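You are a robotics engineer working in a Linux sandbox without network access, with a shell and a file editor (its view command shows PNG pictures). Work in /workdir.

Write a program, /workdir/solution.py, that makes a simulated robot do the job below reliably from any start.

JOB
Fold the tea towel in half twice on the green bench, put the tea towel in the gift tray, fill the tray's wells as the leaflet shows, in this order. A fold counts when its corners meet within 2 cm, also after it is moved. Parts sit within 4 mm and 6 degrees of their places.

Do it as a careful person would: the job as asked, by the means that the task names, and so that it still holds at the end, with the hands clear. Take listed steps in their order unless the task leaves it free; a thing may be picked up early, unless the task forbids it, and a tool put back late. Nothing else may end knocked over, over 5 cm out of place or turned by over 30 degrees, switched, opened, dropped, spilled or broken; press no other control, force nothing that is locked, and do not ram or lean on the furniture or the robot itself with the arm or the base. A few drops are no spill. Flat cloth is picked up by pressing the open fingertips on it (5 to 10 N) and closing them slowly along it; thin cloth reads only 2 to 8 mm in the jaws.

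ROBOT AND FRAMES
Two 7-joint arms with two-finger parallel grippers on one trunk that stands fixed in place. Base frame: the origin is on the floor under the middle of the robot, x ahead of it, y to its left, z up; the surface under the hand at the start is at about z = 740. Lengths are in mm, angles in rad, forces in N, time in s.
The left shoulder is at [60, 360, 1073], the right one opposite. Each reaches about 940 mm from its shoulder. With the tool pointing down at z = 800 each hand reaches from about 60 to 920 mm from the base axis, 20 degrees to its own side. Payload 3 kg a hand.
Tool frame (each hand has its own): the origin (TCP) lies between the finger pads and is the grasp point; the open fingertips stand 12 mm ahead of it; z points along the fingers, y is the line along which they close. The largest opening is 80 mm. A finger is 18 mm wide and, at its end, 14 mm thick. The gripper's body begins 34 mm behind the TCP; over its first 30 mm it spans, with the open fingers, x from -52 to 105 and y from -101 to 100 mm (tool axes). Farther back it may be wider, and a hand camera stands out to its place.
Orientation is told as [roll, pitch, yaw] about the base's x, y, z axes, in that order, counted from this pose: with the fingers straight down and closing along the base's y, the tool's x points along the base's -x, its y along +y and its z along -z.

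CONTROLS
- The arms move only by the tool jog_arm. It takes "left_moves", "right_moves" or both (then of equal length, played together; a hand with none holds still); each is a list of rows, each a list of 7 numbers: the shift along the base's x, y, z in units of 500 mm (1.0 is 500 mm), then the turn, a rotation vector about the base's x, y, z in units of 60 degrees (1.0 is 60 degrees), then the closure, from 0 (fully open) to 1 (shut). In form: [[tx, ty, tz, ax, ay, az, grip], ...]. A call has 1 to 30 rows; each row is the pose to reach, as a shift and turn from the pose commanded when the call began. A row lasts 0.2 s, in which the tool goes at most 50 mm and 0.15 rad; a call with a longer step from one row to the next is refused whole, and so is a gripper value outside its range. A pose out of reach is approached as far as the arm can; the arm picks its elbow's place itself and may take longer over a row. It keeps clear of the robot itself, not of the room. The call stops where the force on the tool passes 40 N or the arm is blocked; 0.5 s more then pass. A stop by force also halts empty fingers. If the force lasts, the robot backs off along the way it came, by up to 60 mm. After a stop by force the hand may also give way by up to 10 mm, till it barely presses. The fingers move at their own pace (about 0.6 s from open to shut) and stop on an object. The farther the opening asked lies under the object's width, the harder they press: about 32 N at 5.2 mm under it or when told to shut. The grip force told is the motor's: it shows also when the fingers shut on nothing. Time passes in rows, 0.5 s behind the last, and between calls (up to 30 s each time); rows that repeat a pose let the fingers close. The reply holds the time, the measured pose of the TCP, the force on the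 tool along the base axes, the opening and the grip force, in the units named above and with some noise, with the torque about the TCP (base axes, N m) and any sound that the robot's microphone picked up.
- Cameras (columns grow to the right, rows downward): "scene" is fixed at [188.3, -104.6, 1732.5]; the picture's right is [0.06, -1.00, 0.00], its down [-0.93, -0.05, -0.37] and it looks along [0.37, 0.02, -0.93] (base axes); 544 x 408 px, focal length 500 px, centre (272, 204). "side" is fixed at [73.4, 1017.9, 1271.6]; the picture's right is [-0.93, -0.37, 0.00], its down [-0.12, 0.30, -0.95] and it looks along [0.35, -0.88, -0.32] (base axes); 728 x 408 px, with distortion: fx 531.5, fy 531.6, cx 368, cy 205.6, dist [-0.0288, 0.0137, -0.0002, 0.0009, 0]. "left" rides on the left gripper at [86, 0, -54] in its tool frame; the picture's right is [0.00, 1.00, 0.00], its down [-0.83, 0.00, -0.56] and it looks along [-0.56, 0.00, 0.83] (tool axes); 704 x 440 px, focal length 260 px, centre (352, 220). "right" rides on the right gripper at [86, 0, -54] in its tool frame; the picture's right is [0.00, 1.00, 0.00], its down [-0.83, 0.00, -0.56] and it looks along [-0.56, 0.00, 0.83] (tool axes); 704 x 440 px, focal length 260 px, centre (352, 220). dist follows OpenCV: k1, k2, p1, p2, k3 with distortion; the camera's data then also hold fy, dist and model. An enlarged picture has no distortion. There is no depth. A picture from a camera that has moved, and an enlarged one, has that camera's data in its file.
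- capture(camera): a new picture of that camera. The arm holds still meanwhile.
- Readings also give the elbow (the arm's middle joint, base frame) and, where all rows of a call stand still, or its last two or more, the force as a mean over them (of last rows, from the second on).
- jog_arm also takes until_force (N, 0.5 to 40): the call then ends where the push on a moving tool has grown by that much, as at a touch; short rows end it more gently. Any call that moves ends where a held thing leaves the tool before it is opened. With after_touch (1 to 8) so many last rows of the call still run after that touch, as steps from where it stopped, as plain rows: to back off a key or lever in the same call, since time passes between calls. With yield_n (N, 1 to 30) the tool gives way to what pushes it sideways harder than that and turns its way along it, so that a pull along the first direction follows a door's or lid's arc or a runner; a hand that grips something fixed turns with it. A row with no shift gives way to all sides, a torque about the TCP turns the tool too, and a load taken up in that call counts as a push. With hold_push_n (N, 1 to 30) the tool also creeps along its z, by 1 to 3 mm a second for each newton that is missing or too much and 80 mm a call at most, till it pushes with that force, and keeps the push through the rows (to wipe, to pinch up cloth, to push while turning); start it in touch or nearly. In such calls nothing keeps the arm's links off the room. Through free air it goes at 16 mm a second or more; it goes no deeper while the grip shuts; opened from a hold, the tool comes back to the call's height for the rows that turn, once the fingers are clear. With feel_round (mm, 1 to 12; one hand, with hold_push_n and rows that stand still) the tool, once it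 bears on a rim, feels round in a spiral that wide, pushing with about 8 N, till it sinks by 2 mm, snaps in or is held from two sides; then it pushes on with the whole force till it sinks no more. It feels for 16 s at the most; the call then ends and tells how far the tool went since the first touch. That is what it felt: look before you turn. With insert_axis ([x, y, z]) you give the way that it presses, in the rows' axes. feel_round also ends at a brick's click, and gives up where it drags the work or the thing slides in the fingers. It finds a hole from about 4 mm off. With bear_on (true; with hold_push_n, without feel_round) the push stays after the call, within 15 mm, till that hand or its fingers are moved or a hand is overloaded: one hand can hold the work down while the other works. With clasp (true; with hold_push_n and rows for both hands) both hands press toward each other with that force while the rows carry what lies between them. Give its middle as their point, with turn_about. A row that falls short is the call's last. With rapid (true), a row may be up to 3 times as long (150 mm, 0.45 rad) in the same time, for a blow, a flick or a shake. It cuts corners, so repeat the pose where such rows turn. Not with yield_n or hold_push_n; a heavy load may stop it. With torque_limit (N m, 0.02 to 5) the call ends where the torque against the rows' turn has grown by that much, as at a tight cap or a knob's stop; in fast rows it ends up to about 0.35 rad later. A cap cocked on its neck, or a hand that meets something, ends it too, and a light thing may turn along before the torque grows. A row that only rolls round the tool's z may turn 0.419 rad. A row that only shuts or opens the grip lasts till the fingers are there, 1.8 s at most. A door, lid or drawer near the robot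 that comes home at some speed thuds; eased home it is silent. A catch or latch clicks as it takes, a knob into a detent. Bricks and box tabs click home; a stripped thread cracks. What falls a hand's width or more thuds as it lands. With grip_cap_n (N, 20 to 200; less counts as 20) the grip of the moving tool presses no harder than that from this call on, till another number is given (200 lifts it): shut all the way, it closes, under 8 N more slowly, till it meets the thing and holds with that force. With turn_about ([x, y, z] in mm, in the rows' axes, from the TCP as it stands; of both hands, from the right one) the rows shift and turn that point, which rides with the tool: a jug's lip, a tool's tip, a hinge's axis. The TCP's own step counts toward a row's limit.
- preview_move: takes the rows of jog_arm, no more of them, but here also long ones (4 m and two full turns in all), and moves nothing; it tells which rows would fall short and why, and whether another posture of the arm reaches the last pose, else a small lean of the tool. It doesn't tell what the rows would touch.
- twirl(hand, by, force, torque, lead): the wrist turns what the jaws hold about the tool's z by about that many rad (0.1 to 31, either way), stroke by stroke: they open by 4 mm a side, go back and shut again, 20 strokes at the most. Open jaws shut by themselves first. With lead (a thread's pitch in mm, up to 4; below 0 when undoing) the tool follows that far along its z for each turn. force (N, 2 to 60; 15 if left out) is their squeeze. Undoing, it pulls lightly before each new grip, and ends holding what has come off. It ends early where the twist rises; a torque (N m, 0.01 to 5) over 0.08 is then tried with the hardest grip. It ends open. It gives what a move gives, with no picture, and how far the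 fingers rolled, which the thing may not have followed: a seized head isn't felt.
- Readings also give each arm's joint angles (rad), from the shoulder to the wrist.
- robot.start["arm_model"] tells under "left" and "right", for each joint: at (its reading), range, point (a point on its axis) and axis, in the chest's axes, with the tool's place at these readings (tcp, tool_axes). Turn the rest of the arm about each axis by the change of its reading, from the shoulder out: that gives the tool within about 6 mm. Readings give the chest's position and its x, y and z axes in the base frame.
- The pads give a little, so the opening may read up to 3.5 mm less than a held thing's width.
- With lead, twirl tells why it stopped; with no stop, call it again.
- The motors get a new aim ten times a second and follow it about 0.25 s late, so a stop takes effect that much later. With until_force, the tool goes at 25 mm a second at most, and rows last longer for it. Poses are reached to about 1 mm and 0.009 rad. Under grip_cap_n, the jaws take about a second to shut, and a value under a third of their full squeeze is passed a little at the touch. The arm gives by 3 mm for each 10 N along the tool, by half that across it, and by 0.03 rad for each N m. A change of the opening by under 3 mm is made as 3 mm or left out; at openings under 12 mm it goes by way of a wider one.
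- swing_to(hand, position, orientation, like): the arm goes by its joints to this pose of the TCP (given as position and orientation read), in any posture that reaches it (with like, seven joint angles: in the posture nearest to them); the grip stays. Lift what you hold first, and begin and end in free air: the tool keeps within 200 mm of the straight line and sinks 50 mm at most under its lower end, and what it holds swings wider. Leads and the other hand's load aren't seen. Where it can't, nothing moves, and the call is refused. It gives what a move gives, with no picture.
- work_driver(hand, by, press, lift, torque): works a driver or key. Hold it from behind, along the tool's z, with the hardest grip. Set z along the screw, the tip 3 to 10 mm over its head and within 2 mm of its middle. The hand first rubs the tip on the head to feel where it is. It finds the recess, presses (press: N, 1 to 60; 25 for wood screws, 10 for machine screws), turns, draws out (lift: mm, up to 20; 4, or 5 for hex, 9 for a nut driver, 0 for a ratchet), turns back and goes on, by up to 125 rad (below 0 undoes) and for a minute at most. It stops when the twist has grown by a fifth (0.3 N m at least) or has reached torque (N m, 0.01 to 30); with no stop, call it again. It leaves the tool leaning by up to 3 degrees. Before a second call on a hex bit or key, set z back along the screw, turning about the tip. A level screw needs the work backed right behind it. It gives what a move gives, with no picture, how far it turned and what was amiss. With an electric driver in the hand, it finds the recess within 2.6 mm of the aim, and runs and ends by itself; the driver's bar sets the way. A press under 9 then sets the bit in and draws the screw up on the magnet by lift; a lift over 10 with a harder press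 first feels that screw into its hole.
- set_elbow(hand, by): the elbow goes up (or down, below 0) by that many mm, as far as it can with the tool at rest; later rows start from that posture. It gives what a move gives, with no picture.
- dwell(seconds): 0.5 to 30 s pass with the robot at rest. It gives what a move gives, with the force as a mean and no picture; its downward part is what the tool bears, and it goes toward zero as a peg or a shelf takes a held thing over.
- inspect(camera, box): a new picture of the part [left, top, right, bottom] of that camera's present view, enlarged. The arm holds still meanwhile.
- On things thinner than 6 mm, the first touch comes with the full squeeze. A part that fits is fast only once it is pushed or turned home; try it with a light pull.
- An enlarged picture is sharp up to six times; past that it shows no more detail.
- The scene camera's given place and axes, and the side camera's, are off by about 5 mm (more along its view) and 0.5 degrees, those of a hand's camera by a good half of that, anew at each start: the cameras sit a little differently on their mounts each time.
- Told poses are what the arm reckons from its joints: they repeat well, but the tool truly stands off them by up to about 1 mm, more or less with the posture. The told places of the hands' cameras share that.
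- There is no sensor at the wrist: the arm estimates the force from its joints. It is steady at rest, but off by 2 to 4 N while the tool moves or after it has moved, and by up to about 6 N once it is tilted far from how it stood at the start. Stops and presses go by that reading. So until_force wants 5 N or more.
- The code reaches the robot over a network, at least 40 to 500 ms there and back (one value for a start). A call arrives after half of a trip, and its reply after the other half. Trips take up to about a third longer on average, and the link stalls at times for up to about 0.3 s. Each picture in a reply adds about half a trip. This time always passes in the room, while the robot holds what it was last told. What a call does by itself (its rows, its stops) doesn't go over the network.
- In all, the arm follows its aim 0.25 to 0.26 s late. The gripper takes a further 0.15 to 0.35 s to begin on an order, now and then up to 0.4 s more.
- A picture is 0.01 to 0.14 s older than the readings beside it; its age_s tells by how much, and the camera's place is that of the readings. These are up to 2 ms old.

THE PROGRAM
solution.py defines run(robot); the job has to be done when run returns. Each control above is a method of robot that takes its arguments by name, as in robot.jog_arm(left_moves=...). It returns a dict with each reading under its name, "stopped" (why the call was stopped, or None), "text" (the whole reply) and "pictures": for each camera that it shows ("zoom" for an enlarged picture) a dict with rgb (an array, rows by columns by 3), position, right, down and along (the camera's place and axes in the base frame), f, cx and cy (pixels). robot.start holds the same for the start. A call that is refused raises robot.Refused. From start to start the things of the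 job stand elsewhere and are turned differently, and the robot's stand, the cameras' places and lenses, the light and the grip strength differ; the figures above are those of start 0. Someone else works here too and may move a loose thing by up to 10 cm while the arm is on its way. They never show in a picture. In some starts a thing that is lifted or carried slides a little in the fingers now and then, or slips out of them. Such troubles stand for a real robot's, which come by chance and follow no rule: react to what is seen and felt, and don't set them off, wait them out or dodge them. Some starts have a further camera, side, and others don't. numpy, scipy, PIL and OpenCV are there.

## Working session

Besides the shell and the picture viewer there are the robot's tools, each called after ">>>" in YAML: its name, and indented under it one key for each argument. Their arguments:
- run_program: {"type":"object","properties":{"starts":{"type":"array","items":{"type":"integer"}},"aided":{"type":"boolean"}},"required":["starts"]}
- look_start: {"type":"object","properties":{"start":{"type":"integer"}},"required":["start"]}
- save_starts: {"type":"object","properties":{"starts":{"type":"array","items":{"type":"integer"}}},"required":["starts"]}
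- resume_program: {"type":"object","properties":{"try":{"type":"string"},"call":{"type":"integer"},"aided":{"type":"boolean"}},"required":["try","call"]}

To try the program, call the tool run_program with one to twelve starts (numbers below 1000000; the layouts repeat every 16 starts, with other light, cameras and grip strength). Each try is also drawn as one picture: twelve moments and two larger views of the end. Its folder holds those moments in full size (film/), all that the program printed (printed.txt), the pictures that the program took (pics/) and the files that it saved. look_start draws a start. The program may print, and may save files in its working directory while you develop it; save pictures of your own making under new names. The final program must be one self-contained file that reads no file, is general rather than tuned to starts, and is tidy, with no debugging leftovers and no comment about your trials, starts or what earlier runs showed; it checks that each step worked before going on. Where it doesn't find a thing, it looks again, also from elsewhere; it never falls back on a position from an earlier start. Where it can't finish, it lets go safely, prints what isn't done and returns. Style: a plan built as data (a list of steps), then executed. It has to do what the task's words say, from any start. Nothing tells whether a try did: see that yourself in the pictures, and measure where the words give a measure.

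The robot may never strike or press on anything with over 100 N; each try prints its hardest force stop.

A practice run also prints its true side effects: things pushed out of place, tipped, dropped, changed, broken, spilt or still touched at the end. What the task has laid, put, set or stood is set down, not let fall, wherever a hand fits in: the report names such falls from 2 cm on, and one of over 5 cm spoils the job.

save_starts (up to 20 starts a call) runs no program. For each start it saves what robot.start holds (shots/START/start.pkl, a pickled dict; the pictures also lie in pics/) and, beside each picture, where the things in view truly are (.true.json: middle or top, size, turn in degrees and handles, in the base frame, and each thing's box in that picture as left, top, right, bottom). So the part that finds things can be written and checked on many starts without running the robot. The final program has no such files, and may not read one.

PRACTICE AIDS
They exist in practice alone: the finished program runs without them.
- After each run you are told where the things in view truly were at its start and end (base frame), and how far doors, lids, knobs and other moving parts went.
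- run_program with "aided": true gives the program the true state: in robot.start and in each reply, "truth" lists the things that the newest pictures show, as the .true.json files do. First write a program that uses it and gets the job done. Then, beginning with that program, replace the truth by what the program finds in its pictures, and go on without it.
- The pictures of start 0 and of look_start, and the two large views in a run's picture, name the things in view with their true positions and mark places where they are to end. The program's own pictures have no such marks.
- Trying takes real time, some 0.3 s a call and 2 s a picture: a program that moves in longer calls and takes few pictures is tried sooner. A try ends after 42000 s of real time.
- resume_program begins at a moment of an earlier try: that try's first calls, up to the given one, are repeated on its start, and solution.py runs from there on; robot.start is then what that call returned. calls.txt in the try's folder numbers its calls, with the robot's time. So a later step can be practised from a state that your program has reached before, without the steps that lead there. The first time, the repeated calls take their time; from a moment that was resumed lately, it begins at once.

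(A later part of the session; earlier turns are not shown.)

```bash
cd /workdir && cat src/f_job.py
```

```text
# Where to pinch, the line along which the fingers close, their opening, the way in which
# the cloth leads from there to the other hand, and whether the fingertips stand on it.
Pinch = namedtuple('Pinch', 'spot closing opening lead on_cloth', defaults=[True])


class Pair(namedtuple('Pair', 'middle angle span lean')):
    """Both hands on a line that runs from the right to the left one, cameras outwards, leaning apart."""

    @classmethod
    def through(cls, right, left, lean):
        line = left - right
        return cls((right + left) / 2, nearest_turn(angle_of(line), math.pi / 2), norm(line), lean)

    def at(self, x, y, angle=math.pi / 2):
        return self._replace(middle=vec(x, y), angle=angle)

    @property
    def ahead(self):
        return -across(heading(self.angle))

    def poses(self, high, ahead=0.0, tip=0.0):
        """The hands this high over the bench, shifted and with the fingers tipped across their line."""
        poses = {}
        for hand, side in zip(HANDS, (1, -1)):
            out = side * heading(self.angle)
            poses[hand] = airborne(hand, self.middle + ahead * self.ahead + out * self.span / 2, TOUCH + high,
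                                   self.angle - (math.pi if hand == 'left' else 0),
                                   tip * self.ahead - self.lean * out)
        return poses


class Towel:
    """Looking at the towel and handling it; it is always laid by drawing it along as it comes down."""

    def __init__(self, cell, tray):
        self.cell, self.arms = cell, cell.arms
        near_hem = max(cell.near + np.interp(cell.near, [330, 430], [45, 35]), 305)
        self.hems = {-1: near_hem, 1: near_hem + SHORT}
        reach = SHOULDER['right'][1] + math.sqrt(REACH ** 2 - (self.hems[1] - 40 - SHOULDER['right'][0]) ** 2)
        self.tray_side = tray.corners()[:, 1].max()
        self.right_y = min(max(min(reach - 20, reach / 2 + 15), self.tray_side + 65), cell.left_edge - 530)
        self.middle = vec(near_hem + SHORT / 2, self.right_y + LONG / 2)
        self.gathered = {}

    # -- looking

    def outline(self, hand, step=1.5):
        cell = self.cell
        return Outline(TopView(cell.picture(hand), (cell.near - 20, cell.right_edge),
                               (cell.near + WORK_DEPTH, cell.left_edge + 20), step=step))

    def overview(self, xy, height=420.0):
        """The outline from above, by the right hand's camera unless that hand holds the towel."""
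        cell = self.cell
        if self.arms.holds('right'):
            cell.travel(left=cell.viewpoint('left', xy, height, ahead=0.45))
            return self.outline('left')
        cell.travel(opening=80, left=cell.rest_pose('left'),
                    right=cell.viewpoint('right', (xy[0], min(xy[1], self.right_y + 130)), height, ahead=0.5))
        self.arms.untwist(*HANDS)
        return self.outline('right')

    def find(self):
        """Looks from one place after another until the whole towel shows."""
        outlines = []
        for shift in (0, 0), (-60, -330), (90, 0), (90, -330):
            with contextlib.suppress(Trouble):
                outlines.append(self.overview(self.middle + shift))
                if outlines[-1].whole():
                    break
        if not outlines:
            raise Trouble('the towel is nowhere to be seen')
        return max(outlines, key=lambda outline: outline.area)

    def close_look(self, places, yaws):
        cell = self.cell
        cell.travel(**{hand: cell.viewpoint(hand, xy, 200, yaws[hand]) for hand, xy in places.items()})
        return {hand: self.outline(hand) for hand in places}

    # -- the fingers on the cloth

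    def stance(self, hand, pinch, turn=0.0):
        """The pose for a pinch, leaning only about the line along which the fingers close."""
        out = pinch.spot - SHOULDER[hand]
        side = across(pinch.closing) * math.copysign(1, across(pinch.closing) @ out)
        lean = min(0.55, max(0.0, norm(out) - REACH) / 170 / max(0.2, side @ unit(out)))
        easy = easy_yaw(hand, pinch.spot)
        if lean > 0.22:
            yaw = nearest_turn(angle_of(-side), easy)
        else:
            yaw = nearest_turn(angle_of(side), easy - np.clip(turn / 2, -0.85, 0.85), math.pi)
        return pose(pinch.spot, TOUCH + 5 + 7 * lean, yaw, side * lean)

    def press(self, strokes, push=7.0, settle=4):
        """With the fingertips pressed down, takes each hand through its shifts and openings."""
        rows = {}
        for hand, stroke in strokes.items():
            start = self.arms.aim[hand]
            rows[hand] = [(start, self.arms.opening[hand])] * settle
            rows[hand] += [(shifted(start, *shift), opening) for shift, opening in stroke]
        return self.arms.jog(rows, hold_push_n=push)

    def pleat(self, hands, sink, rows=5, settle=4):
        """Sinks onto the cloth and closes the fingers along it, so that it rises between them."""
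        self.gathered.update({hand: self.arms.opening[hand] for hand in hands})
        self.arms.move(step=4, **{hand: shifted(self.arms.aim[hand], dz=-sink) for hand in hands})
        if self.press({hand: [(vec(0, 0), self.gathered[hand] * part) for part in np.linspace(1, 0, rows + 1)[1:]]
                       for hand in hands}, 9.0, settle):
            self.arms.set_jaws(0, *hands)

    def unpleat(self, slides):
        """Presses the pleats down and strokes them open while the hands slide so far; then rises."""
        aims = self.arms.aim
        self.arms.move(step=4, **{hand: at_height(aims[hand], TOUCH + 1 + 12 * norm(aims[hand][4:])) for hand in slides})
        self.press({hand: [(slide * part, self.gathered[hand] * part) for part in np.linspace(0.2, 1, 5)]
                    for hand, slide in slides.items()}, 8.0)
        self.arms.rise(50, *slides)

    def take_hold(self, hands, sink, settle=4):
        """Pleats the cloth and tries the hold with a small lift; an empty hand tries again, wider."""
        arms, stances = self.arms, dict(self.arms.aim)
        for attempt in range(3):
            if attempt:
                arms.opening.update({hand: min(80.0, self.gathered[hand] + 10) for hand in hands})
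                arms.move(step=5, rest=1, **{hand: stances[hand] for hand in hands})
            self.pleat(hands, sink, settle=settle)
            arms.move(step=8, rest=2, **{hand: at_height(arms.aim[hand], TOUCH + 22) for hand in hands})
            hands = [hand for hand in hands if arms.width(hand) < TWO_SHEETS]
            if not hands:
                return
        raise Trouble('the towel does not come between the fingers')

    def pinch(self, pinches, rise=0.0):
        """Pinches the cloth up; tells for each hand the yaw that has it leading inwards."""
        stances, yaws = {}, {}
        for hand, pinch in pinches.items():
            turn = nearest_turn(angle_of(-OUTWARDS[hand]) - angle_of(pinch.lead), 0)
            stances[hand] = shifted(self.stance(hand, pinch, turn), dz=rise if pinch.on_cloth else 0)
            easy = easy_yaw(hand, self.middle + OUTWARDS[hand] * LONG / 2)
            yaws[hand] = np.clip(stances[hand][3] + turn, easy - WRIST_TRAVEL + 0.5, easy + WRIST_TRAVEL - 0.5)
            self.arms.opening[hand] = pinch.opening
        self.cell.travel(**stances)
        pressed = [hand for hand, pinch in pinches.items() if pinch.on_cloth]
        if pressed:
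            self.take_hold(pressed, 4, settle=4 + round(rise / 3))
        for hand in pinches.keys() - pressed:
            self.arms.move(step=2, **{hand: shifted(stances[hand], dz=-3.7)})
            self.arms.set_jaws(0, hand)
            self.gathered[hand] = 45.0
        if not all(TWO_SHEETS < self.arms.width(hand) < 20 for hand in pinches):
            raise Trouble('the towel is not between the fingers')
        return yaws

    def check_hold(self, *hands):
        for hand in hands:
            if not self.arms.holds(hand):
                raise Trouble(f'the towel has slipped out of the {hand} hand')

    def let_go(self, *hands):
        """Opens just above the bench and rises."""
        arms = self.arms
        hands = [hand for hand in hands if arms.opening[hand] < 80]
        if hands:
            arms.move(**{hand: at_height(arms.aim[hand], max(arms.aim[hand][2], TOUCH + 7)) for hand in hands})
            arms.set_jaws(80, *hands)
            arms.rise(50, *hands)

    # -- carrying it by its tips

    def lift(self, starts):
        rises = {}
        for hand, start in starts.items():
            here = self.arms.aim[hand]
            rises[hand] = airborne(hand, here[:2], (here[2] + start[2]) / 2, here[3])
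        self.arms.go(step=40, rest=2, within=25, **{hand: [rises[hand], starts[hand]] for hand in starts})
        self.check_hold(*starts)

    def path(self, hand, end, way, length, drag):
        """The poses that lay hanging cloth of this length behind the hand."""
        profile = [(length + drag, length + 15), (length, length - 30), (length / 2, length / 2 - 18),
                   (35, 24), (0, 10)]
        return [airborne(hand, end[:2] - way * back, TOUCH + high, end[3]) for back, high in profile]

    def lay(self, hand, end, way, length, drag):
        """Lifts the towel clear and lays it, moving along way, until the hand is at end."""
        path = self.path(hand, end, way, length, drag)
        self.lift({hand: path[0]})
        self.arms.untwist(hand)
        self.arms.go(step=30, **{hand: path[1:]})
        self.check_hold(hand)

    def stretch_and_lay(self, yaws, way, inset, longest):
        """Pulls the hanging towel taut between the hands and lays it across the bench; tells their span."""
        arms = self.arms
        span = np.clip(norm(arms.aim['left'][:2] - arms.aim['right'][:2]) - 15, 300, longest - 15)
        end, drag = vec(self.hems[way], self.right_y) + inset, min(50, 72 - inset[0])
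        ends = {'right': pose(end, 0, yaws['right']), 'left': pose(end + (0, span), 0, yaws['left'])}
        self.lift({hand: self.path(hand, end, vec(way, 0), SHORT - 20, drag)[0] for hand, end in ends.items()})
        arms.move(step=10, options={'until_force': 5.5}, left=shifted(arms.aim['left'], dy=longest - span))
        self.check_hold(*HANDS)
        taut = arms.aim['left'][1] - arms.aim['right'][1]
        ends['left'][1] = ends['right'][1] + 0.96 * taut
        arms.go(step=30, within=20,
                **{hand: self.path(hand, end, vec(way, 0), SHORT - 20, drag) for hand, end in ends.items()})
        self.check_hold(*HANDS)
        return taut

    def put_down(self):
        """Lays whatever the hands still hold on the free part of the bench and lets go."""
        arms = self.arms
        held = [hand for hand in HANDS if arms.holds(hand) and arms.aim[hand][2] > TOUCH + 130]
        self.let_go(*(hand for hand in HANDS if not arms.holds(hand) or arms.aim[hand][2] < TOUCH + 30))
        if len(held) == 2:
            middle = (arms.aim['left'][:2] + arms.aim['right'][:2]) / 2
            ends = {hand: arms.aim[hand][:2] - middle + (self.middle[0], max(middle[1], self.right_y + 130))
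                    for hand in HANDS}
            arms.move(step=30, **{hand: [airborne(hand, ends[hand], z, arms.aim[hand][3])
                                         for z in (max(arms.aim[hand][2], 1000), TOUCH + 22)] for hand in HANDS})
        elif held:
            hand = held[0]
            self.cell.rest(HANDS[hand == 'left'])
            end = pose(self.middle + OUTWARDS[hand] * 160, 0, arms.aim[hand][3])
            start = airborne(hand, self.middle - OUTWARDS[hand] * 60, TOUCH + 420, end[3])
            arms.move(step=30, **{hand: [airborne(hand, arms.aim[hand][:2], start[2], end[3]), start,
                                         airborne(hand, end[:2], TOUCH + 20, end[3])]})
        if any(arms.holds(hand) and arms.aim[hand][2] > TOUCH + 45 for hand in HANDS):
            arms.move(step=30, **{hand: airborne(hand, arms.aim[hand][:2], TOUCH + 40, arms.aim[hand][3])
                                  for hand in HANDS if arms.holds(hand)})
        self.let_go(*HANDS)

    # -- carrying it by a line across it

    def follow(self, *stations, **how):
        self.arms.go(**{hand: [station[hand] for station in stations] for hand in HANDS}, **how)

    def come_down(self, pair, opening):
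        """From apart to where the hands all but touch the cloth."""
        wide = pair._replace(angle=np.clip(pair.angle, 0.9, math.pi - 0.9), span=max(pair.span, 220))
        self.cell.travel(opening=opening, **wide.poses(200))
        self.follow(pair.poses(100), pair.poses(20), pair.poses(8), rest=1)

    def part(self, pair):
        """The hands open, rise and go apart."""
        self.arms.opening.update(left=80.0, right=80.0)
        ends = pair._replace(angle=np.clip(pair.angle, 0.9, math.pi - 0.9), span=max(pair.span, 330), lean=0).poses(250)
        self.arms.move(**ends)
        for hand in HANDS:
            if norm(self.arms.aim[hand][:3] - ends[hand][:3]) > 40:
                self.arms.swing(hand, ends[hand])

    def over_the_edge(self, pair, y, length):
        """Lets the cloth hang down in front of the bench, whose edge smooths it as it is drawn in."""
        edge = pair.at(self.cell.near, y)
        turning = pair.at(max(pair.middle[0], 500), (pair.middle[1] + 2 * y) / 3, pair.angle / 2 + math.pi / 4)
        self.follow(pair.poses(100), turning.poses(length + 30), edge.poses(length + 30, -33, -0.3),
                    step=35, rest=3, within=25)
        self.check_hold(*HANDS)
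        self.follow(edge.poses(length - 40, -33, -0.4), edge.poses(55, 10, -0.4), edge.poses(40, 50, -0.4), within=25)

    def draw_in(self, *way):
        """Drags the cloth along the way and lets go low over the bench."""
        def station(pair, high, ahead=0.0):
            return pair.poses(high, ahead, -0.4 * math.sin(pair.angle))

        end = way[-1]
        self.follow(*(station(pair, 35) for pair in way[:-1]), station(end, 35, -40), station(end, 17), step=25)
        self.check_hold(*HANDS)
        self.arms.set_jaws(40, *HANDS)
        self.follow(*(station(end, high, 35 * math.sin(end.angle)) for high in (26, 90)), step=30, within=40)
        self.part(end)


class Spreader:
    """Opens the heap out between the hands, then lays it afresh and turns it over until it is flat."""

    FLAP = 80.0         # of the hem that is left lying on top when the towel is turned over

    def __init__(self, towel):
        self.towel, self.cell, self.arms = towel, towel.cell, towel.arms
        self.choices = np.random.default_rng(0)

    def spread(self, passes=45, done=()):
        towel, done, troubles = self.towel, list(done), 0
        for _ in range(passes):
            outline = towel.find()
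            if outline.lies_flat() and norm(outline.middle - towel.middle) < 90:
                return outline
            move = self.next_move(outline, done, troubles)
            try:
                move(outline, troubles)
                done, troubles = [] if move == self.open_out else [*done, move], 0
            except Trouble as trouble:
                print(f'While spreading the towel: {trouble}.')
                troubles += 1
                towel.put_down()
                self.cell.rest(*HANDS)
        raise Trouble('the towel does not come to lie flat')

    def next_move(self, outline, done, troubles):
        """Chooses by how the towel lies and by the moves done since it was opened out."""
        _, axis, length, width = outline.box()
        if outline.middle[1] < self.towel.tray_side + 60:
            return self.fetch
        if (troubles > 2 or len(done) > 16 or outline.area < 0.58 * LONG * SHORT or abs(axis[0]) > 0.45
                or not 395 < length < 495 or width < 195):
            return self.open_out
        if done[-1:] == [self.lay_afresh]:
            return self.smooth
        if done[-1:] == [self.turn_over] and max(map(outline.bluntness, outline.corners()[:2])) > 0.1:
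            return self.open_dog_ears
        if done[-1:] != [self.smooth] and self.hem_is_in_front(outline):
            return self.lay_afresh
        return self.open_out if done[-2:] == [self.turn_over] * 2 else self.turn_over

    def fetch(self, outline, troubles):
        """Brings the towel back from the tray's side of the bench."""
        self.cell.rest('left')
        spot = outline.thickest() + min(troubles, 2) * self.choices.uniform(-12, 12, 2)
        self.towel.pinch({'right': Pinch(spot, vec(0, 1), 70.0, vec(0, 1))}, 18)
        self.arms.rise(150, 'right')
        self.towel.put_down()

    # -- from a heap to a sheet

    def open_out(self, outline, troubles):
        towel = self.towel
        tips = self.sharp_tips(outline)
        tip = tips[self.choices.integers(len(tips)) if troubles else 0]
        for _ in range(3):
            self.cell.rest('right')
            taut = self.draw_diagonal(tip)
            towel.let_go('left')
            outline = towel.overview(towel.middle)
            tip = self.upper_corner(outline)
            if taut > 470 and self.turn_open(outline, tip):
                break
            towel.let_go(*HANDS)
        towel.let_go(*HANDS)

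    def sharp_tips(self, outline):
        """The outline's tips that the left hand gets to, the most corner-like one first."""
        tips = {tuple(tip.round(-1)): (tip, inwards)
                for tip, inwards in (outline.tip(heading(angle)) for angle in np.arange(12) * math.pi / 6)}
        return sorted(tips.values(), key=lambda tip: 70 * outline.fill(tip[0]) - norm(tip[0] - outline.middle)
                      + 3 * max(0, norm(tip[0] - SHOULDER['left']) - REACH)
                      + 3 * max(0, 270 - norm(tip[0] - SHOULDER['left']))
                      + 9 * max(0, self.cell.near + 10 - tip[0][0]))

    def take_tips(self, tips, rise=0.0):
        """Gathers each tip from both sides, after a close look at it."""
        looks = {hand: nearest_turn(angle_of(inwards), easy_yaw(hand, tip), math.pi)
                 for hand, (tip, inwards) in tips.items()}
        outlines = self.towel.close_look({hand: tip + 15 * inwards for hand, (tip, inwards) in tips.items()}, looks)
        pinches = {}
        for hand, (tip, inwards) in tips.items():
            tip, inwards = outlines[hand].tip(-inwards, tip, 45)
            spot, half = outlines[hand].cross_section(tip + 40 * inwards, across(inwards))
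            if half >= 28:
                pinches[hand] = Pinch(spot, across(inwards), np.clip(2 * half - 22, 42, 80), inwards)
            else:
                pinches[hand] = Pinch(spot - 10 * inwards, across(inwards), 79.0, inwards, False)
        return self.towel.pinch(pinches, rise)

    def draw_diagonal(self, tip):
        """Hung from one tip, the towel ends in the opposite corner; it is stretched between the two."""
        towel = self.towel
        yaws = self.take_tips({'left': tip}, 6)
        end = pose((towel.middle[0], towel.right_y + 490), 0, yaws['left'])
        towel.lay('left', end, vec(0, 1), 490, 40)
        self.cell.travel(right=self.cell.viewpoint('right', end[:2] - vec(0, 420), 300, 0.8))
        yaws.update(self.take_tips({'right': towel.outline('right').tip(vec(0, -1))}))
        return towel.stretch_and_lay(yaws, -1, (22, 0), 510)

    def upper_corner(self, outline):
        """Of the corners that the diagonal lay shows, the one whose stripes run on over the middle."""
        corners = [outline.tip(unit(vec(1, 0) + 0.5 * OUTWARDS[hand])) for hand in HANDS]
        upper = outline.weave(vec(self.towel.hems[-1] + 117, (corners[0][0][1] + corners[1][0][1]) / 2))
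        unlike = [abs(nearest_turn(outline.weave(tip + 55 * inwards) - upper, 0, math.pi / 2))
                  for tip, inwards in corners]
        return corners[int(np.argmin([max(u, 0.14) - 1e-4 * c[0][0] for u, c in zip(unlike, corners)]))]

    def turn_open(self, outline, corner):
        """Turns the upper corner over like a page and lays the towel from its long edge, if it has one."""
        towel = self.towel
        if corner[0][1] > towel.right_y + 240:
            tips, yaws = {'left': corner}, {'right': self.arms.aim['right'][3]}
            far_end = self.arms.aim['right'][:2] - vec(0, 35)
        else:
            tips, yaws = {'right': corner, 'left': outline.tip(vec(0, 1))}, {}
            far_end = tips['left'][0]
            towel.let_go('right')
        if norm(far_end - corner[0]) < 395:
            return False
        yaws.update(self.take_tips(tips))
        towel.stretch_and_lay(yaws, 1, (-10, 40), 420)
        towel.unpleat({hand: 24 * OUTWARDS[hand] + (16, 0) for hand in HANDS})
        return True

    # -- from a sheet to a flat one

    def near_corners(self, outline):
        return {hand: outline.tip(unit(vec(-1, 0) + 0.8 * OUTWARDS[hand])) for hand in HANDS}

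    def hem_is_in_front(self, outline):
        corners = self.near_corners(outline)
        hem = corners['left'][0] - corners['right'][0]
        return (395 < norm(hem) < 475 and abs(hem[0]) < 0.45 * hem[1]
                and min(tip[0] for tip, _ in corners.values()) > self.cell.near)

    def take_hem(self, outline, flap, inset, opening):
        """Pleats both ends of a line that runs this far from the near hem."""
        middle, axis, length, _ = outline.box()
        spots = []
        for out in -axis, axis:
            on_line = outline.edges(middle + out * (length / 2 - 60), across(axis))[1] - flap * across(axis)
            spots.append(outline.edges(on_line, out)[1] - inset * out)
        pair = Pair.through(*spots, 0)
        self.towel.come_down(pair, opening)
        self.towel.take_hold(HANDS, 7)
        return pair

    def lay_afresh(self, outline, troubles):
        """Hangs the towel from its near hem, lays it again and strokes that hem out."""
        towel, flap = self.towel, 38.0 + 3 * troubles
        pair = self.take_hem(outline, flap, 30, 46.0 + 6 * troubles)
        end, length = pair.at(towel.hems[-1] + flap + 31, towel.middle[1]), SHORT - flap - 18
        towel.follow(pair.poses(length + 30), end.poses(length + 30, length + 105), step=35, rest=3, within=25)
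        towel.check_hold(*HANDS)
        towel.follow(end.poses(length + 10, length + 100), end.poses(length - 28, length - 8), end.poses(60, 78))
        towel.follow(end.poses(24, 25), end.poses(14, 0), step=30)
        towel.check_hold(*HANDS)
        towel.unpleat({hand: 3 * OUTWARDS[hand] - (towel.gathered[hand] / 2 + 4, 0) for hand in HANDS})

    def iron(self, outline, left, right):
        """Ploughs these two corners open, presses them down and draws the towel taut between them."""
        arms, outs, glides = self.arms, {'left': outline.bisectors()[left], 'right': outline.bisectors()[right]}, {}
        corners = {hand: outline.corner(out) for hand, out in outs.items()}
        for hand, close in self.towel.close_look(corners, dict.fromkeys(HANDS, 0.0)).items():
            corner = close.corner(outs[hand], corners[hand])
            run_up, beyond = (60, 12) if close.bluntness(corner) > 0.1 else (20, -8)
            end = airborne(hand, corner + beyond * outs[hand], TOUCH)
            glides[hand] = [shifted(end, *-back * outs[hand], high + 12 * norm(end[4:]))
                            for back, high in ((run_up, 11), (14, 9), (0, 3), (0, 1))]
        self.cell.travel(opening=0, **{hand: glide[0] for hand, glide in glides.items()})
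        arms.move(step=8, **glides)
        self.towel.press({hand: [(out * slide, 0) for slide in (3, 6, 9, 12)] for hand, out in outs.items()}, 6.0)
        arms.rise(50, *HANDS)

    def open_dog_ears(self, outline, _):
        self.iron(outline, 1, 0)

    def smooth(self, outline, _):
        """Irons along both diagonals, or only in front while a far corner is tucked under."""
        tucked = max(map(outline.bluntness, outline.corners()[2:])) > 0.15
        for left, right in [(1, 0)] if tucked else [(2, 0), (1, 3)]:
            self.iron(outline, left, right)

    def turn_over(self, outline, troubles):
        """Turns what is tucked under to the top, where it falls open as the towel is laid."""
        towel, body = self.towel, SHORT - self.FLAP
        pair = self.take_hem(outline, self.FLAP, self.choices.uniform(18, 26), 54.0 + 6 * troubles)
        towel.over_the_edge(pair, towel.middle[1], body - 20)
        towel.draw_in(pair.at(towel.hems[-1] + body - 10, towel.middle[1]))
```

```bash
cd /workdir && cat src/b_see.py src/d_cloth.py src/e_cell.py
```

```text
# ---------------------------------------------------------------- pictures

class Picture:
    """A hand camera's picture, with colours measured against the bench's green."""

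    def __init__(self, data, opening=80.0, cast=None, mount=np.zeros(6)):
        self.told = np.array([data[key] for key in ('position', 'right', 'down', 'along')], float)
        self.remount(mount)
        self.f, self.centre = float(data['f']), vec(data['cx'], data['cy'])
        self.rgb = np.asarray(data['rgb'])[..., :3]
        red, green, blue = np.log(cv2.GaussianBlur(self.rgb.astype(np.float32), (0, 0), 0.7) + 5).T
        self.colours = np.stack([(red + green + blue) / 3, green - (red + blue) / 2, blue - red]).T.copy()
        bench = (np.abs(self.colours[..., 1] - 0.21) < 0.08) & (np.abs(self.colours[..., 2] + 0.05) < 0.25)
        if cast is None or bench.mean() > 0.15:
            cast = np.median(self.colours[bench], axis=0) - vec(0, 0.21, 0) if bench.any() else vec(4.6, 0, 0)
        self.cast = cast
        self.colours -= cast.astype(np.float32)
        rows, columns = np.indices(self.rgb.shape[:2])
        side, low = np.abs(columns - self.centre[0]) / self.f, (rows - self.centre[1]) / self.f
        fingers = (low > 0.27) & (side > opening / 200 - 0.04) & (side < opening / 200 + 0.8 * low)
        self.clear = (~fingers & (low < 0.78)).astype(np.float32)

    def remount(self, mount):
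        """Corrects the camera's told place by a shift and a turn in its own axes."""
        self.position = self.told[0] + mount[:3] @ self.told[1:]
        self.axes = Rotation.from_rotvec(mount[3:]).as_matrix() @ self.told[1:]

    def pixels(self, points):
        seen = (np.asarray(points, float) - self.position) @ self.axes.T
        return self.centre + self.f * seen[..., :2] / np.maximum(seen[..., 2:], 1e-3)

    def on_level(self, pixels, z):
        rays = (np.asarray(pixels, float) - self.centre) / self.f @ self.axes[:2] + self.axes[2]
        return (self.position + rays * (z - self.position[2]) / rays[..., 2:])[..., :2]

    def sample(self, xy, z):
        """Lightness, greenness, blueness and visibility at a 2-d array of places."""
        points = np.concatenate([xy, np.broadcast_to(z, xy.shape[:-1])[..., None]], axis=-1)
        at = np.clip(self.pixels(points) - 0.5, -9999, 9999).astype(np.float32)
        colours = cv2.remap(self.colours, at, None, cv2.INTER_LINEAR)
        return (*colours.transpose(2, 0, 1), cv2.remap(self.clear, at, None, cv2.INTER_LINEAR) > 0.99)


class TopView:
    """A picture redrawn as seen from straight above, on one level."""

    def __init__(self, picture, low, high, z=BENCH + 2, step=2.0):
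        self.low, self.step = np.asarray(low, float), step
        self.xy = np.stack(np.meshgrid(np.arange(low[0], high[0], step),
                                       np.arange(low[1], high[1], step), indexing='ij'), axis=-1)
        self.light, self.green, self.blue, self.seen = picture.sample(self.xy, z)

    def disc(self, radius):
        size = 2 * max(1, round(radius / self.step)) + 1
        return cv2.getStructuringElement(cv2.MORPH_ELLIPSE, (size, size))

    def grow(self, mask, by):
        change = cv2.dilate if by > 0 else cv2.erode
        return change(mask.astype(np.uint8), self.disc(abs(by))) > 0

    def at(self, layer, xy):
        index = np.round((np.asarray(xy) - self.low) / self.step).astype(int)
        index = np.clip(index, 0, np.array(layer.shape) - 1)
        return layer[index[..., 0], index[..., 1]]

    def highest(self, layer, radius):
        return cv2.dilate(layer, self.disc(radius))

    def easiest_track(self, toil, start, end):
        """The places along the way from start to end over which the least toil adds up."""
        index = np.arange(toil.size).reshape(toil.shape)
        places = self.xy.reshape(-1, 2)
        here = np.repeat(index[:-1, 1:-1].ravel(), 4)
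        there = here + np.resize([1, toil.shape[1] - 1, toil.shape[1], toil.shape[1] + 1], len(here))
        costs = np.linalg.norm(places[here] - places[there], axis=1) * (toil.flat[here] + toil.flat[there])
        _, onwards = dijkstra(sparse.csr_matrix((costs, (here, there)), shape=(toil.size, toil.size)),
                              directed=False, indices=self.at(index, end), return_predecessors=True)
        track = [self.at(index, start)]
        while onwards[track[-1]] >= 0:
            track.append(onwards[track[-1]])
        return np.array([start, *ndimage.gaussian_filter1d(places[track], 2, axis=0)[1:-1], end])

    def bench(self):
        return self.seen & (np.abs(self.green - 0.21) < 0.09) & (np.abs(self.blue) < 0.2)

    def circles(self, radius):
        """How much of a circle's edge shows around each place: 1 for all the way round."""
        edges = sum((ndimage.sobel(layer, 0) + 1j * ndimage.sobel(layer, 1)) ** 2
                    for layer in (self.light, 2 * self.green, self.blue)) / (8 * self.step) ** 2
        edges *= self.seen / (np.abs(edges) + 0.02 ** 2)
        steps = np.arange(-round(radius / self.step) - 3, round(radius / self.step) + 4) * self.step
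        offsets = steps[:, None] + 1j * steps
        ring = np.exp(-((np.abs(offsets) - radius) / self.step) ** 2)
        return signal.fftconvolve(edges, ring / ring.sum() * np.exp(-2j * np.angle(offsets)), 'same').real

    def share(self, mask, radius):
        """The part of a disc around each place that the mask covers."""
        disc = self.disc(radius).astype(np.float32)
        return cv2.filter2D(mask.astype(np.float32), -1, disc / disc.sum())

    def towel(self):
        """The largest patch that is not green and is crossed by blue stripes."""
        plain = self.seen & (self.green < 0.105) & (self.blue > -0.4)
        white = ndimage.minimum_filter(np.where(plain, self.blue, 9), round(30 / self.step))
        stripes = plain & (self.blue > 0.06) & (self.blue > white + 0.14) & (white < 0.08)
        stripes = self.grow(self.grow(stripes, -1), 1)
        woven = self.grow(self.grow(stripes, 32), -8)
        patches, count = ndimage.label(self.grow(self.grow(plain & woven, -2), 2))
        if not count:
            return patches > 0
        best = np.argmax(ndimage.sum(stripes, patches, range(1, count + 1))) + 1
        return ndimage.binary_fill_holes(self.grow(self.grow(patches == best, 4), -4))


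def find_bench(pictures):
    """The x of the bench's near edge and the y of its left and right edges."""
    views = [TopView(p, (100, -1000), (1000, 1000), BENCH, 4.0) for p in pictures]
    patches, count = ndimage.label(views[0].grow(np.any([v.bench() for v in views], axis=0), -4))
    if not count:
        raise Trouble('the green bench is not in view')
    top = patches == np.argmax(np.bincount(patches.ravel())[1:]) + 1
    x, y = views[0].xy[:, 0, 0], views[0].xy[0, :, 1]
    near = np.median(x[top.argmax(axis=0)][top.any(axis=0)]) + 8
    front = top[(x > near + 20) & (x < near + 250)]
    return near, np.median(y[::-1][front[:, ::-1].argmax(axis=1)]) - 4, np.median(y[front.argmax(axis=1)]) + 2


def find_mount(sightings, z):
    """The camera's correction that makes all sightings (picture, pixel) of each mark agree."""
    def misfit(mount):
        gaps = [mount / np.repeat([8.0, 0.015], 3)]
        for mark in sightings:
            for picture, _ in mark:
                picture.remount(mount)
            places = np.array([picture.on_level(pixel, z) for picture, pixel in mark])
            gaps.append((places - places.mean(axis=0)).ravel())
        return np.concatenate(gaps)

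    return optimize.least_squares(misfit, np.zeros(6), x_scale=np.repeat([1, 0.002], 3), loss='soft_l1').x


# ---------------------------------------------------------------- the towel's outline

LONG, SHORT = 450.0, 320.0      # the towel's sides
TWO_SHEETS = 1.65               # the least that a pleat reads in the jaws
CHECK = 39.0                    # from stripe to stripe


class Outline:
    """The towel's silhouette on the bench."""

    def __init__(self, view):
        self.view, self.mask = view, np.pad(view.towel()[1:-1, 1:-1], 1)
        self.points = view.xy[self.mask]
        if len(self.points) * view.step ** 2 < 1200:
            raise Trouble('the towel is not in view')
        self.area = len(self.points) * view.step ** 2
        self.depth = ndimage.distance_transform_edt(self.mask) * view.step
        self.middle = self.points.mean(axis=0)

    def thickest(self):
        score = self.depth[self.mask] - 0.3 * np.linalg.norm(self.points - self.middle, axis=1)
        return self.points[np.argmax(score)]

    def tip(self, outwards, around=None, within=90.0):
        """The sharp point that reaches farthest outwards, and the way into the cloth from it."""
        angle = 2 * math.pi * self.view.share(self.mask, 40)
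        rim = self.mask & (self.depth < 1.5 * self.view.step)
        if around is not None:
            rim &= np.linalg.norm(self.view.xy - around, axis=-1) < within
        if rim.sum() < 10:
            raise Trouble('no corner of the towel is where it should lie')
        score = self.view.xy[rim] @ outwards - 70 * np.maximum(angle[rim], 1.2) - 25 * angle[rim]
        tip = self.view.xy[rim][np.argmax(score)]
        close = self.points[np.linalg.norm(self.points - tip, axis=1) < 70]
        return tip, unit(close.mean(axis=0) - tip)

    def fill(self, tip, radius=45.0):
        """The angle that the cloth takes up around a tip."""
        close = np.linalg.norm(self.points - tip, axis=1) < radius
        return 2 * close.sum() * self.view.step ** 2 / radius ** 2

    def cross_section(self, spot, direction):
        """The middle and half the width of the cloth along a line through spot."""
        steps = np.arange(70.0)
        runs = [np.argmin(np.append(self.view.at(self.mask, spot + side * steps[:, None] * direction), False))
                for side in (1, -1)]
        return spot + direction * np.clip((runs[0] - runs[1]) / 2, -15, 15), sum(runs) / 2

    def edges(self, spot, direction, band=30.0):
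        """The two places where a band through spot leaves the cloth, the one ahead last."""
        steps = np.arange(-LONG, LONG, 0.5)
        lines = spot + np.linspace(-band / 2, band / 2, 15)[:, None, None] * across(direction)
        inside = self.view.at(self.mask, lines + steps[:, None] * direction)
        if not inside.any(axis=1).all():
            raise Trouble('the towel does not lie as expected')
        return (spot + steps[inside.argmax(axis=1)].mean() * direction,
                spot + steps[::-1][inside[:, ::-1].argmax(axis=1)].mean() * direction)

    def weave(self, spot, radius=50.0):
        """The direction of the stripes around a spot, up to a quarter turn."""
        offsets = self.view.xy - spot
        weights = np.exp(-2 * (offsets ** 2).sum(axis=-1) / radius ** 2) * (self.depth > 4)
        close = weights > 0.02
        if close.sum() < 50:
            raise Trouble('the towel does not lie as expected')
        blue = weights[close] * (self.view.blue[close] - np.average(self.view.blue[close], weights=weights[close]))
        angles = np.arange(90) * math.pi / 90
        waves = np.exp(2j * math.pi / CHECK * offsets[close] @ [np.cos(angles), np.sin(angles)])
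        return angles[np.argmax(np.abs(blue @ waves).reshape(2, 45).sum(axis=0))]

    def box(self):
        """Middle, long axis (pointing left), length and width of the box around it."""
        middle, (a, b), degrees = cv2.minAreaRect(self.points.astype(np.float32))
        angle = math.radians(degrees) + (0 if a >= b else math.pi / 2)
        return vec(*middle), heading(nearest_turn(angle, math.pi / 2, math.pi)), max(a, b), min(a, b)

    def spine(self):
        """The right and the left end of the line that runs midway between its long edges."""
        middle, axis, length, _ = self.box()
        right, left = (np.mean(self.edges(middle + out * (length / 2 - 50), across(axis)), axis=0)
                       for out in (-axis, axis))
        return np.array(self.edges(right, unit(left - right)))

    def corner(self, outwards, around=None):
        """The middle of what reaches farthest outwards, be it sharp or blunt."""
        points = self.points if around is None else self.points[np.linalg.norm(self.points - around, axis=1) < 80]
        if len(points) < 50:
            raise Trouble('no corner of the towel is where it should lie')
        return points[points @ outwards > (points @ outwards).max() - 3].mean(axis=0)

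    def bisectors(self):
        """Out through the near right, near left, far left and far right corner."""
        axis = self.box()[1]
        return [unit(a * axis + b * across(axis)) for a, b in ((-1, 1), (1, 1), (1, -1), (-1, -1))]

    def corners(self):
        return np.array([self.corner(outwards) for outwards in self.bisectors()])

    def bluntness(self, corner):
        """Below zero for a corner that lies open, above it for one that is turned up or under."""
        return self.fill(corner, 30) - 2.22

    def lies_flat(self):
        """Whether it lies across the bench with its full sides and diagonals and with square corners."""
        corners = self.corners()
        sides = np.linalg.norm(corners - np.roll(corners, -1, axis=0), axis=1)
        diagonals = np.linalg.norm(corners[:2] - corners[2:], axis=1)
        return (self.area > 0.99 * LONG * SHORT and abs(self.box()[1][0]) < 0.3
                and np.abs(sides - (LONG, SHORT, LONG, SHORT) - 2).max() < 11.5
                and diagonals.mean() > math.hypot(LONG, SHORT) - 6.5
                and max(map(self.bluntness, corners)) < 0)

    def whole(self):
        """Whether the picture goes on all round the towel."""
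        return (self.view.grow(self.mask, 6) & ~self.view.seen).sum() * self.view.step ** 2 < 300


# ---------------------------------------------------------------- the job

WORK_DEPTH = 428.0      # from the bench's near edge; the leaflet stands behind
OUTWARDS = {'left': vec(0, 1), 'right': vec(0, -1)}


class Cell:
    """The robot at its bench: what is known of the place, and how to look at it."""

    def __init__(self, robot):
        self.robot, self.arms = robot, Arms(robot)
        self.cast = {hand: None for hand in HANDS}
        self.mount = {hand: np.zeros(6) for hand in HANDS}
        self.near = self.left_edge = self.right_edge = None

    def picture(self, hand):
        data = self.robot.capture(camera=hand)['pictures'][hand]
        picture = Picture(data, self.arms.width(hand), self.cast[hand], self.mount[hand])
        self.cast[hand] = picture.cast
        return picture

    def rest_pose(self, hand):
        return pose((380, 660) if hand == 'left' else (420, -330), 1080)

    def viewpoint(self, hand, xy, height, yaw=0.0, ahead=0.3):
        """A pose with the camera at this height over the bench and xy well in view."""
        at = np.asarray(xy) + (86 - ahead * height) * heading(yaw)
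        return airborne(hand, at, BENCH + height - 54, yaw)

    def travel(self, opening=None, **targets):
        """Takes the hands up, over and down to their poses."""
        ways = {}
        for hand, target in targets.items():
            here = self.arms.aim[hand]
            z = max(min(here[2], 1000), min(target[2], 1000), BENCH + 100)
            ways[hand] = [raised(hand, here, max(z, here[2])), raised(hand, target, max(z, target[2])),
                          shifted(target, dz=12 * (target[2] < z)), target]
        self.arms.go(rest=1, opening=opening, **ways)

    def rest(self, *hands):
        """Takes empty hands out of the way."""
        for hand in hands:
            try:
                self.travel(opening=80, **{hand: self.rest_pose(hand)})
            except Trouble:
                self.arms.swing(hand, self.rest_pose(hand))
            self.arms.untwist(hand)

    def survey(self):
        self.arms.go(left=pose((370, 450), 1150, 0, (-0.12, 0)),
                     right=pose((370, -170), 1150, 0, (-0.12, 0)), opening=80, rest=1)
        pictures = [self.picture(hand) for hand in HANDS]
        self.near, self.left_edge, self.right_edge = find_bench(pictures)
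        return pictures
```

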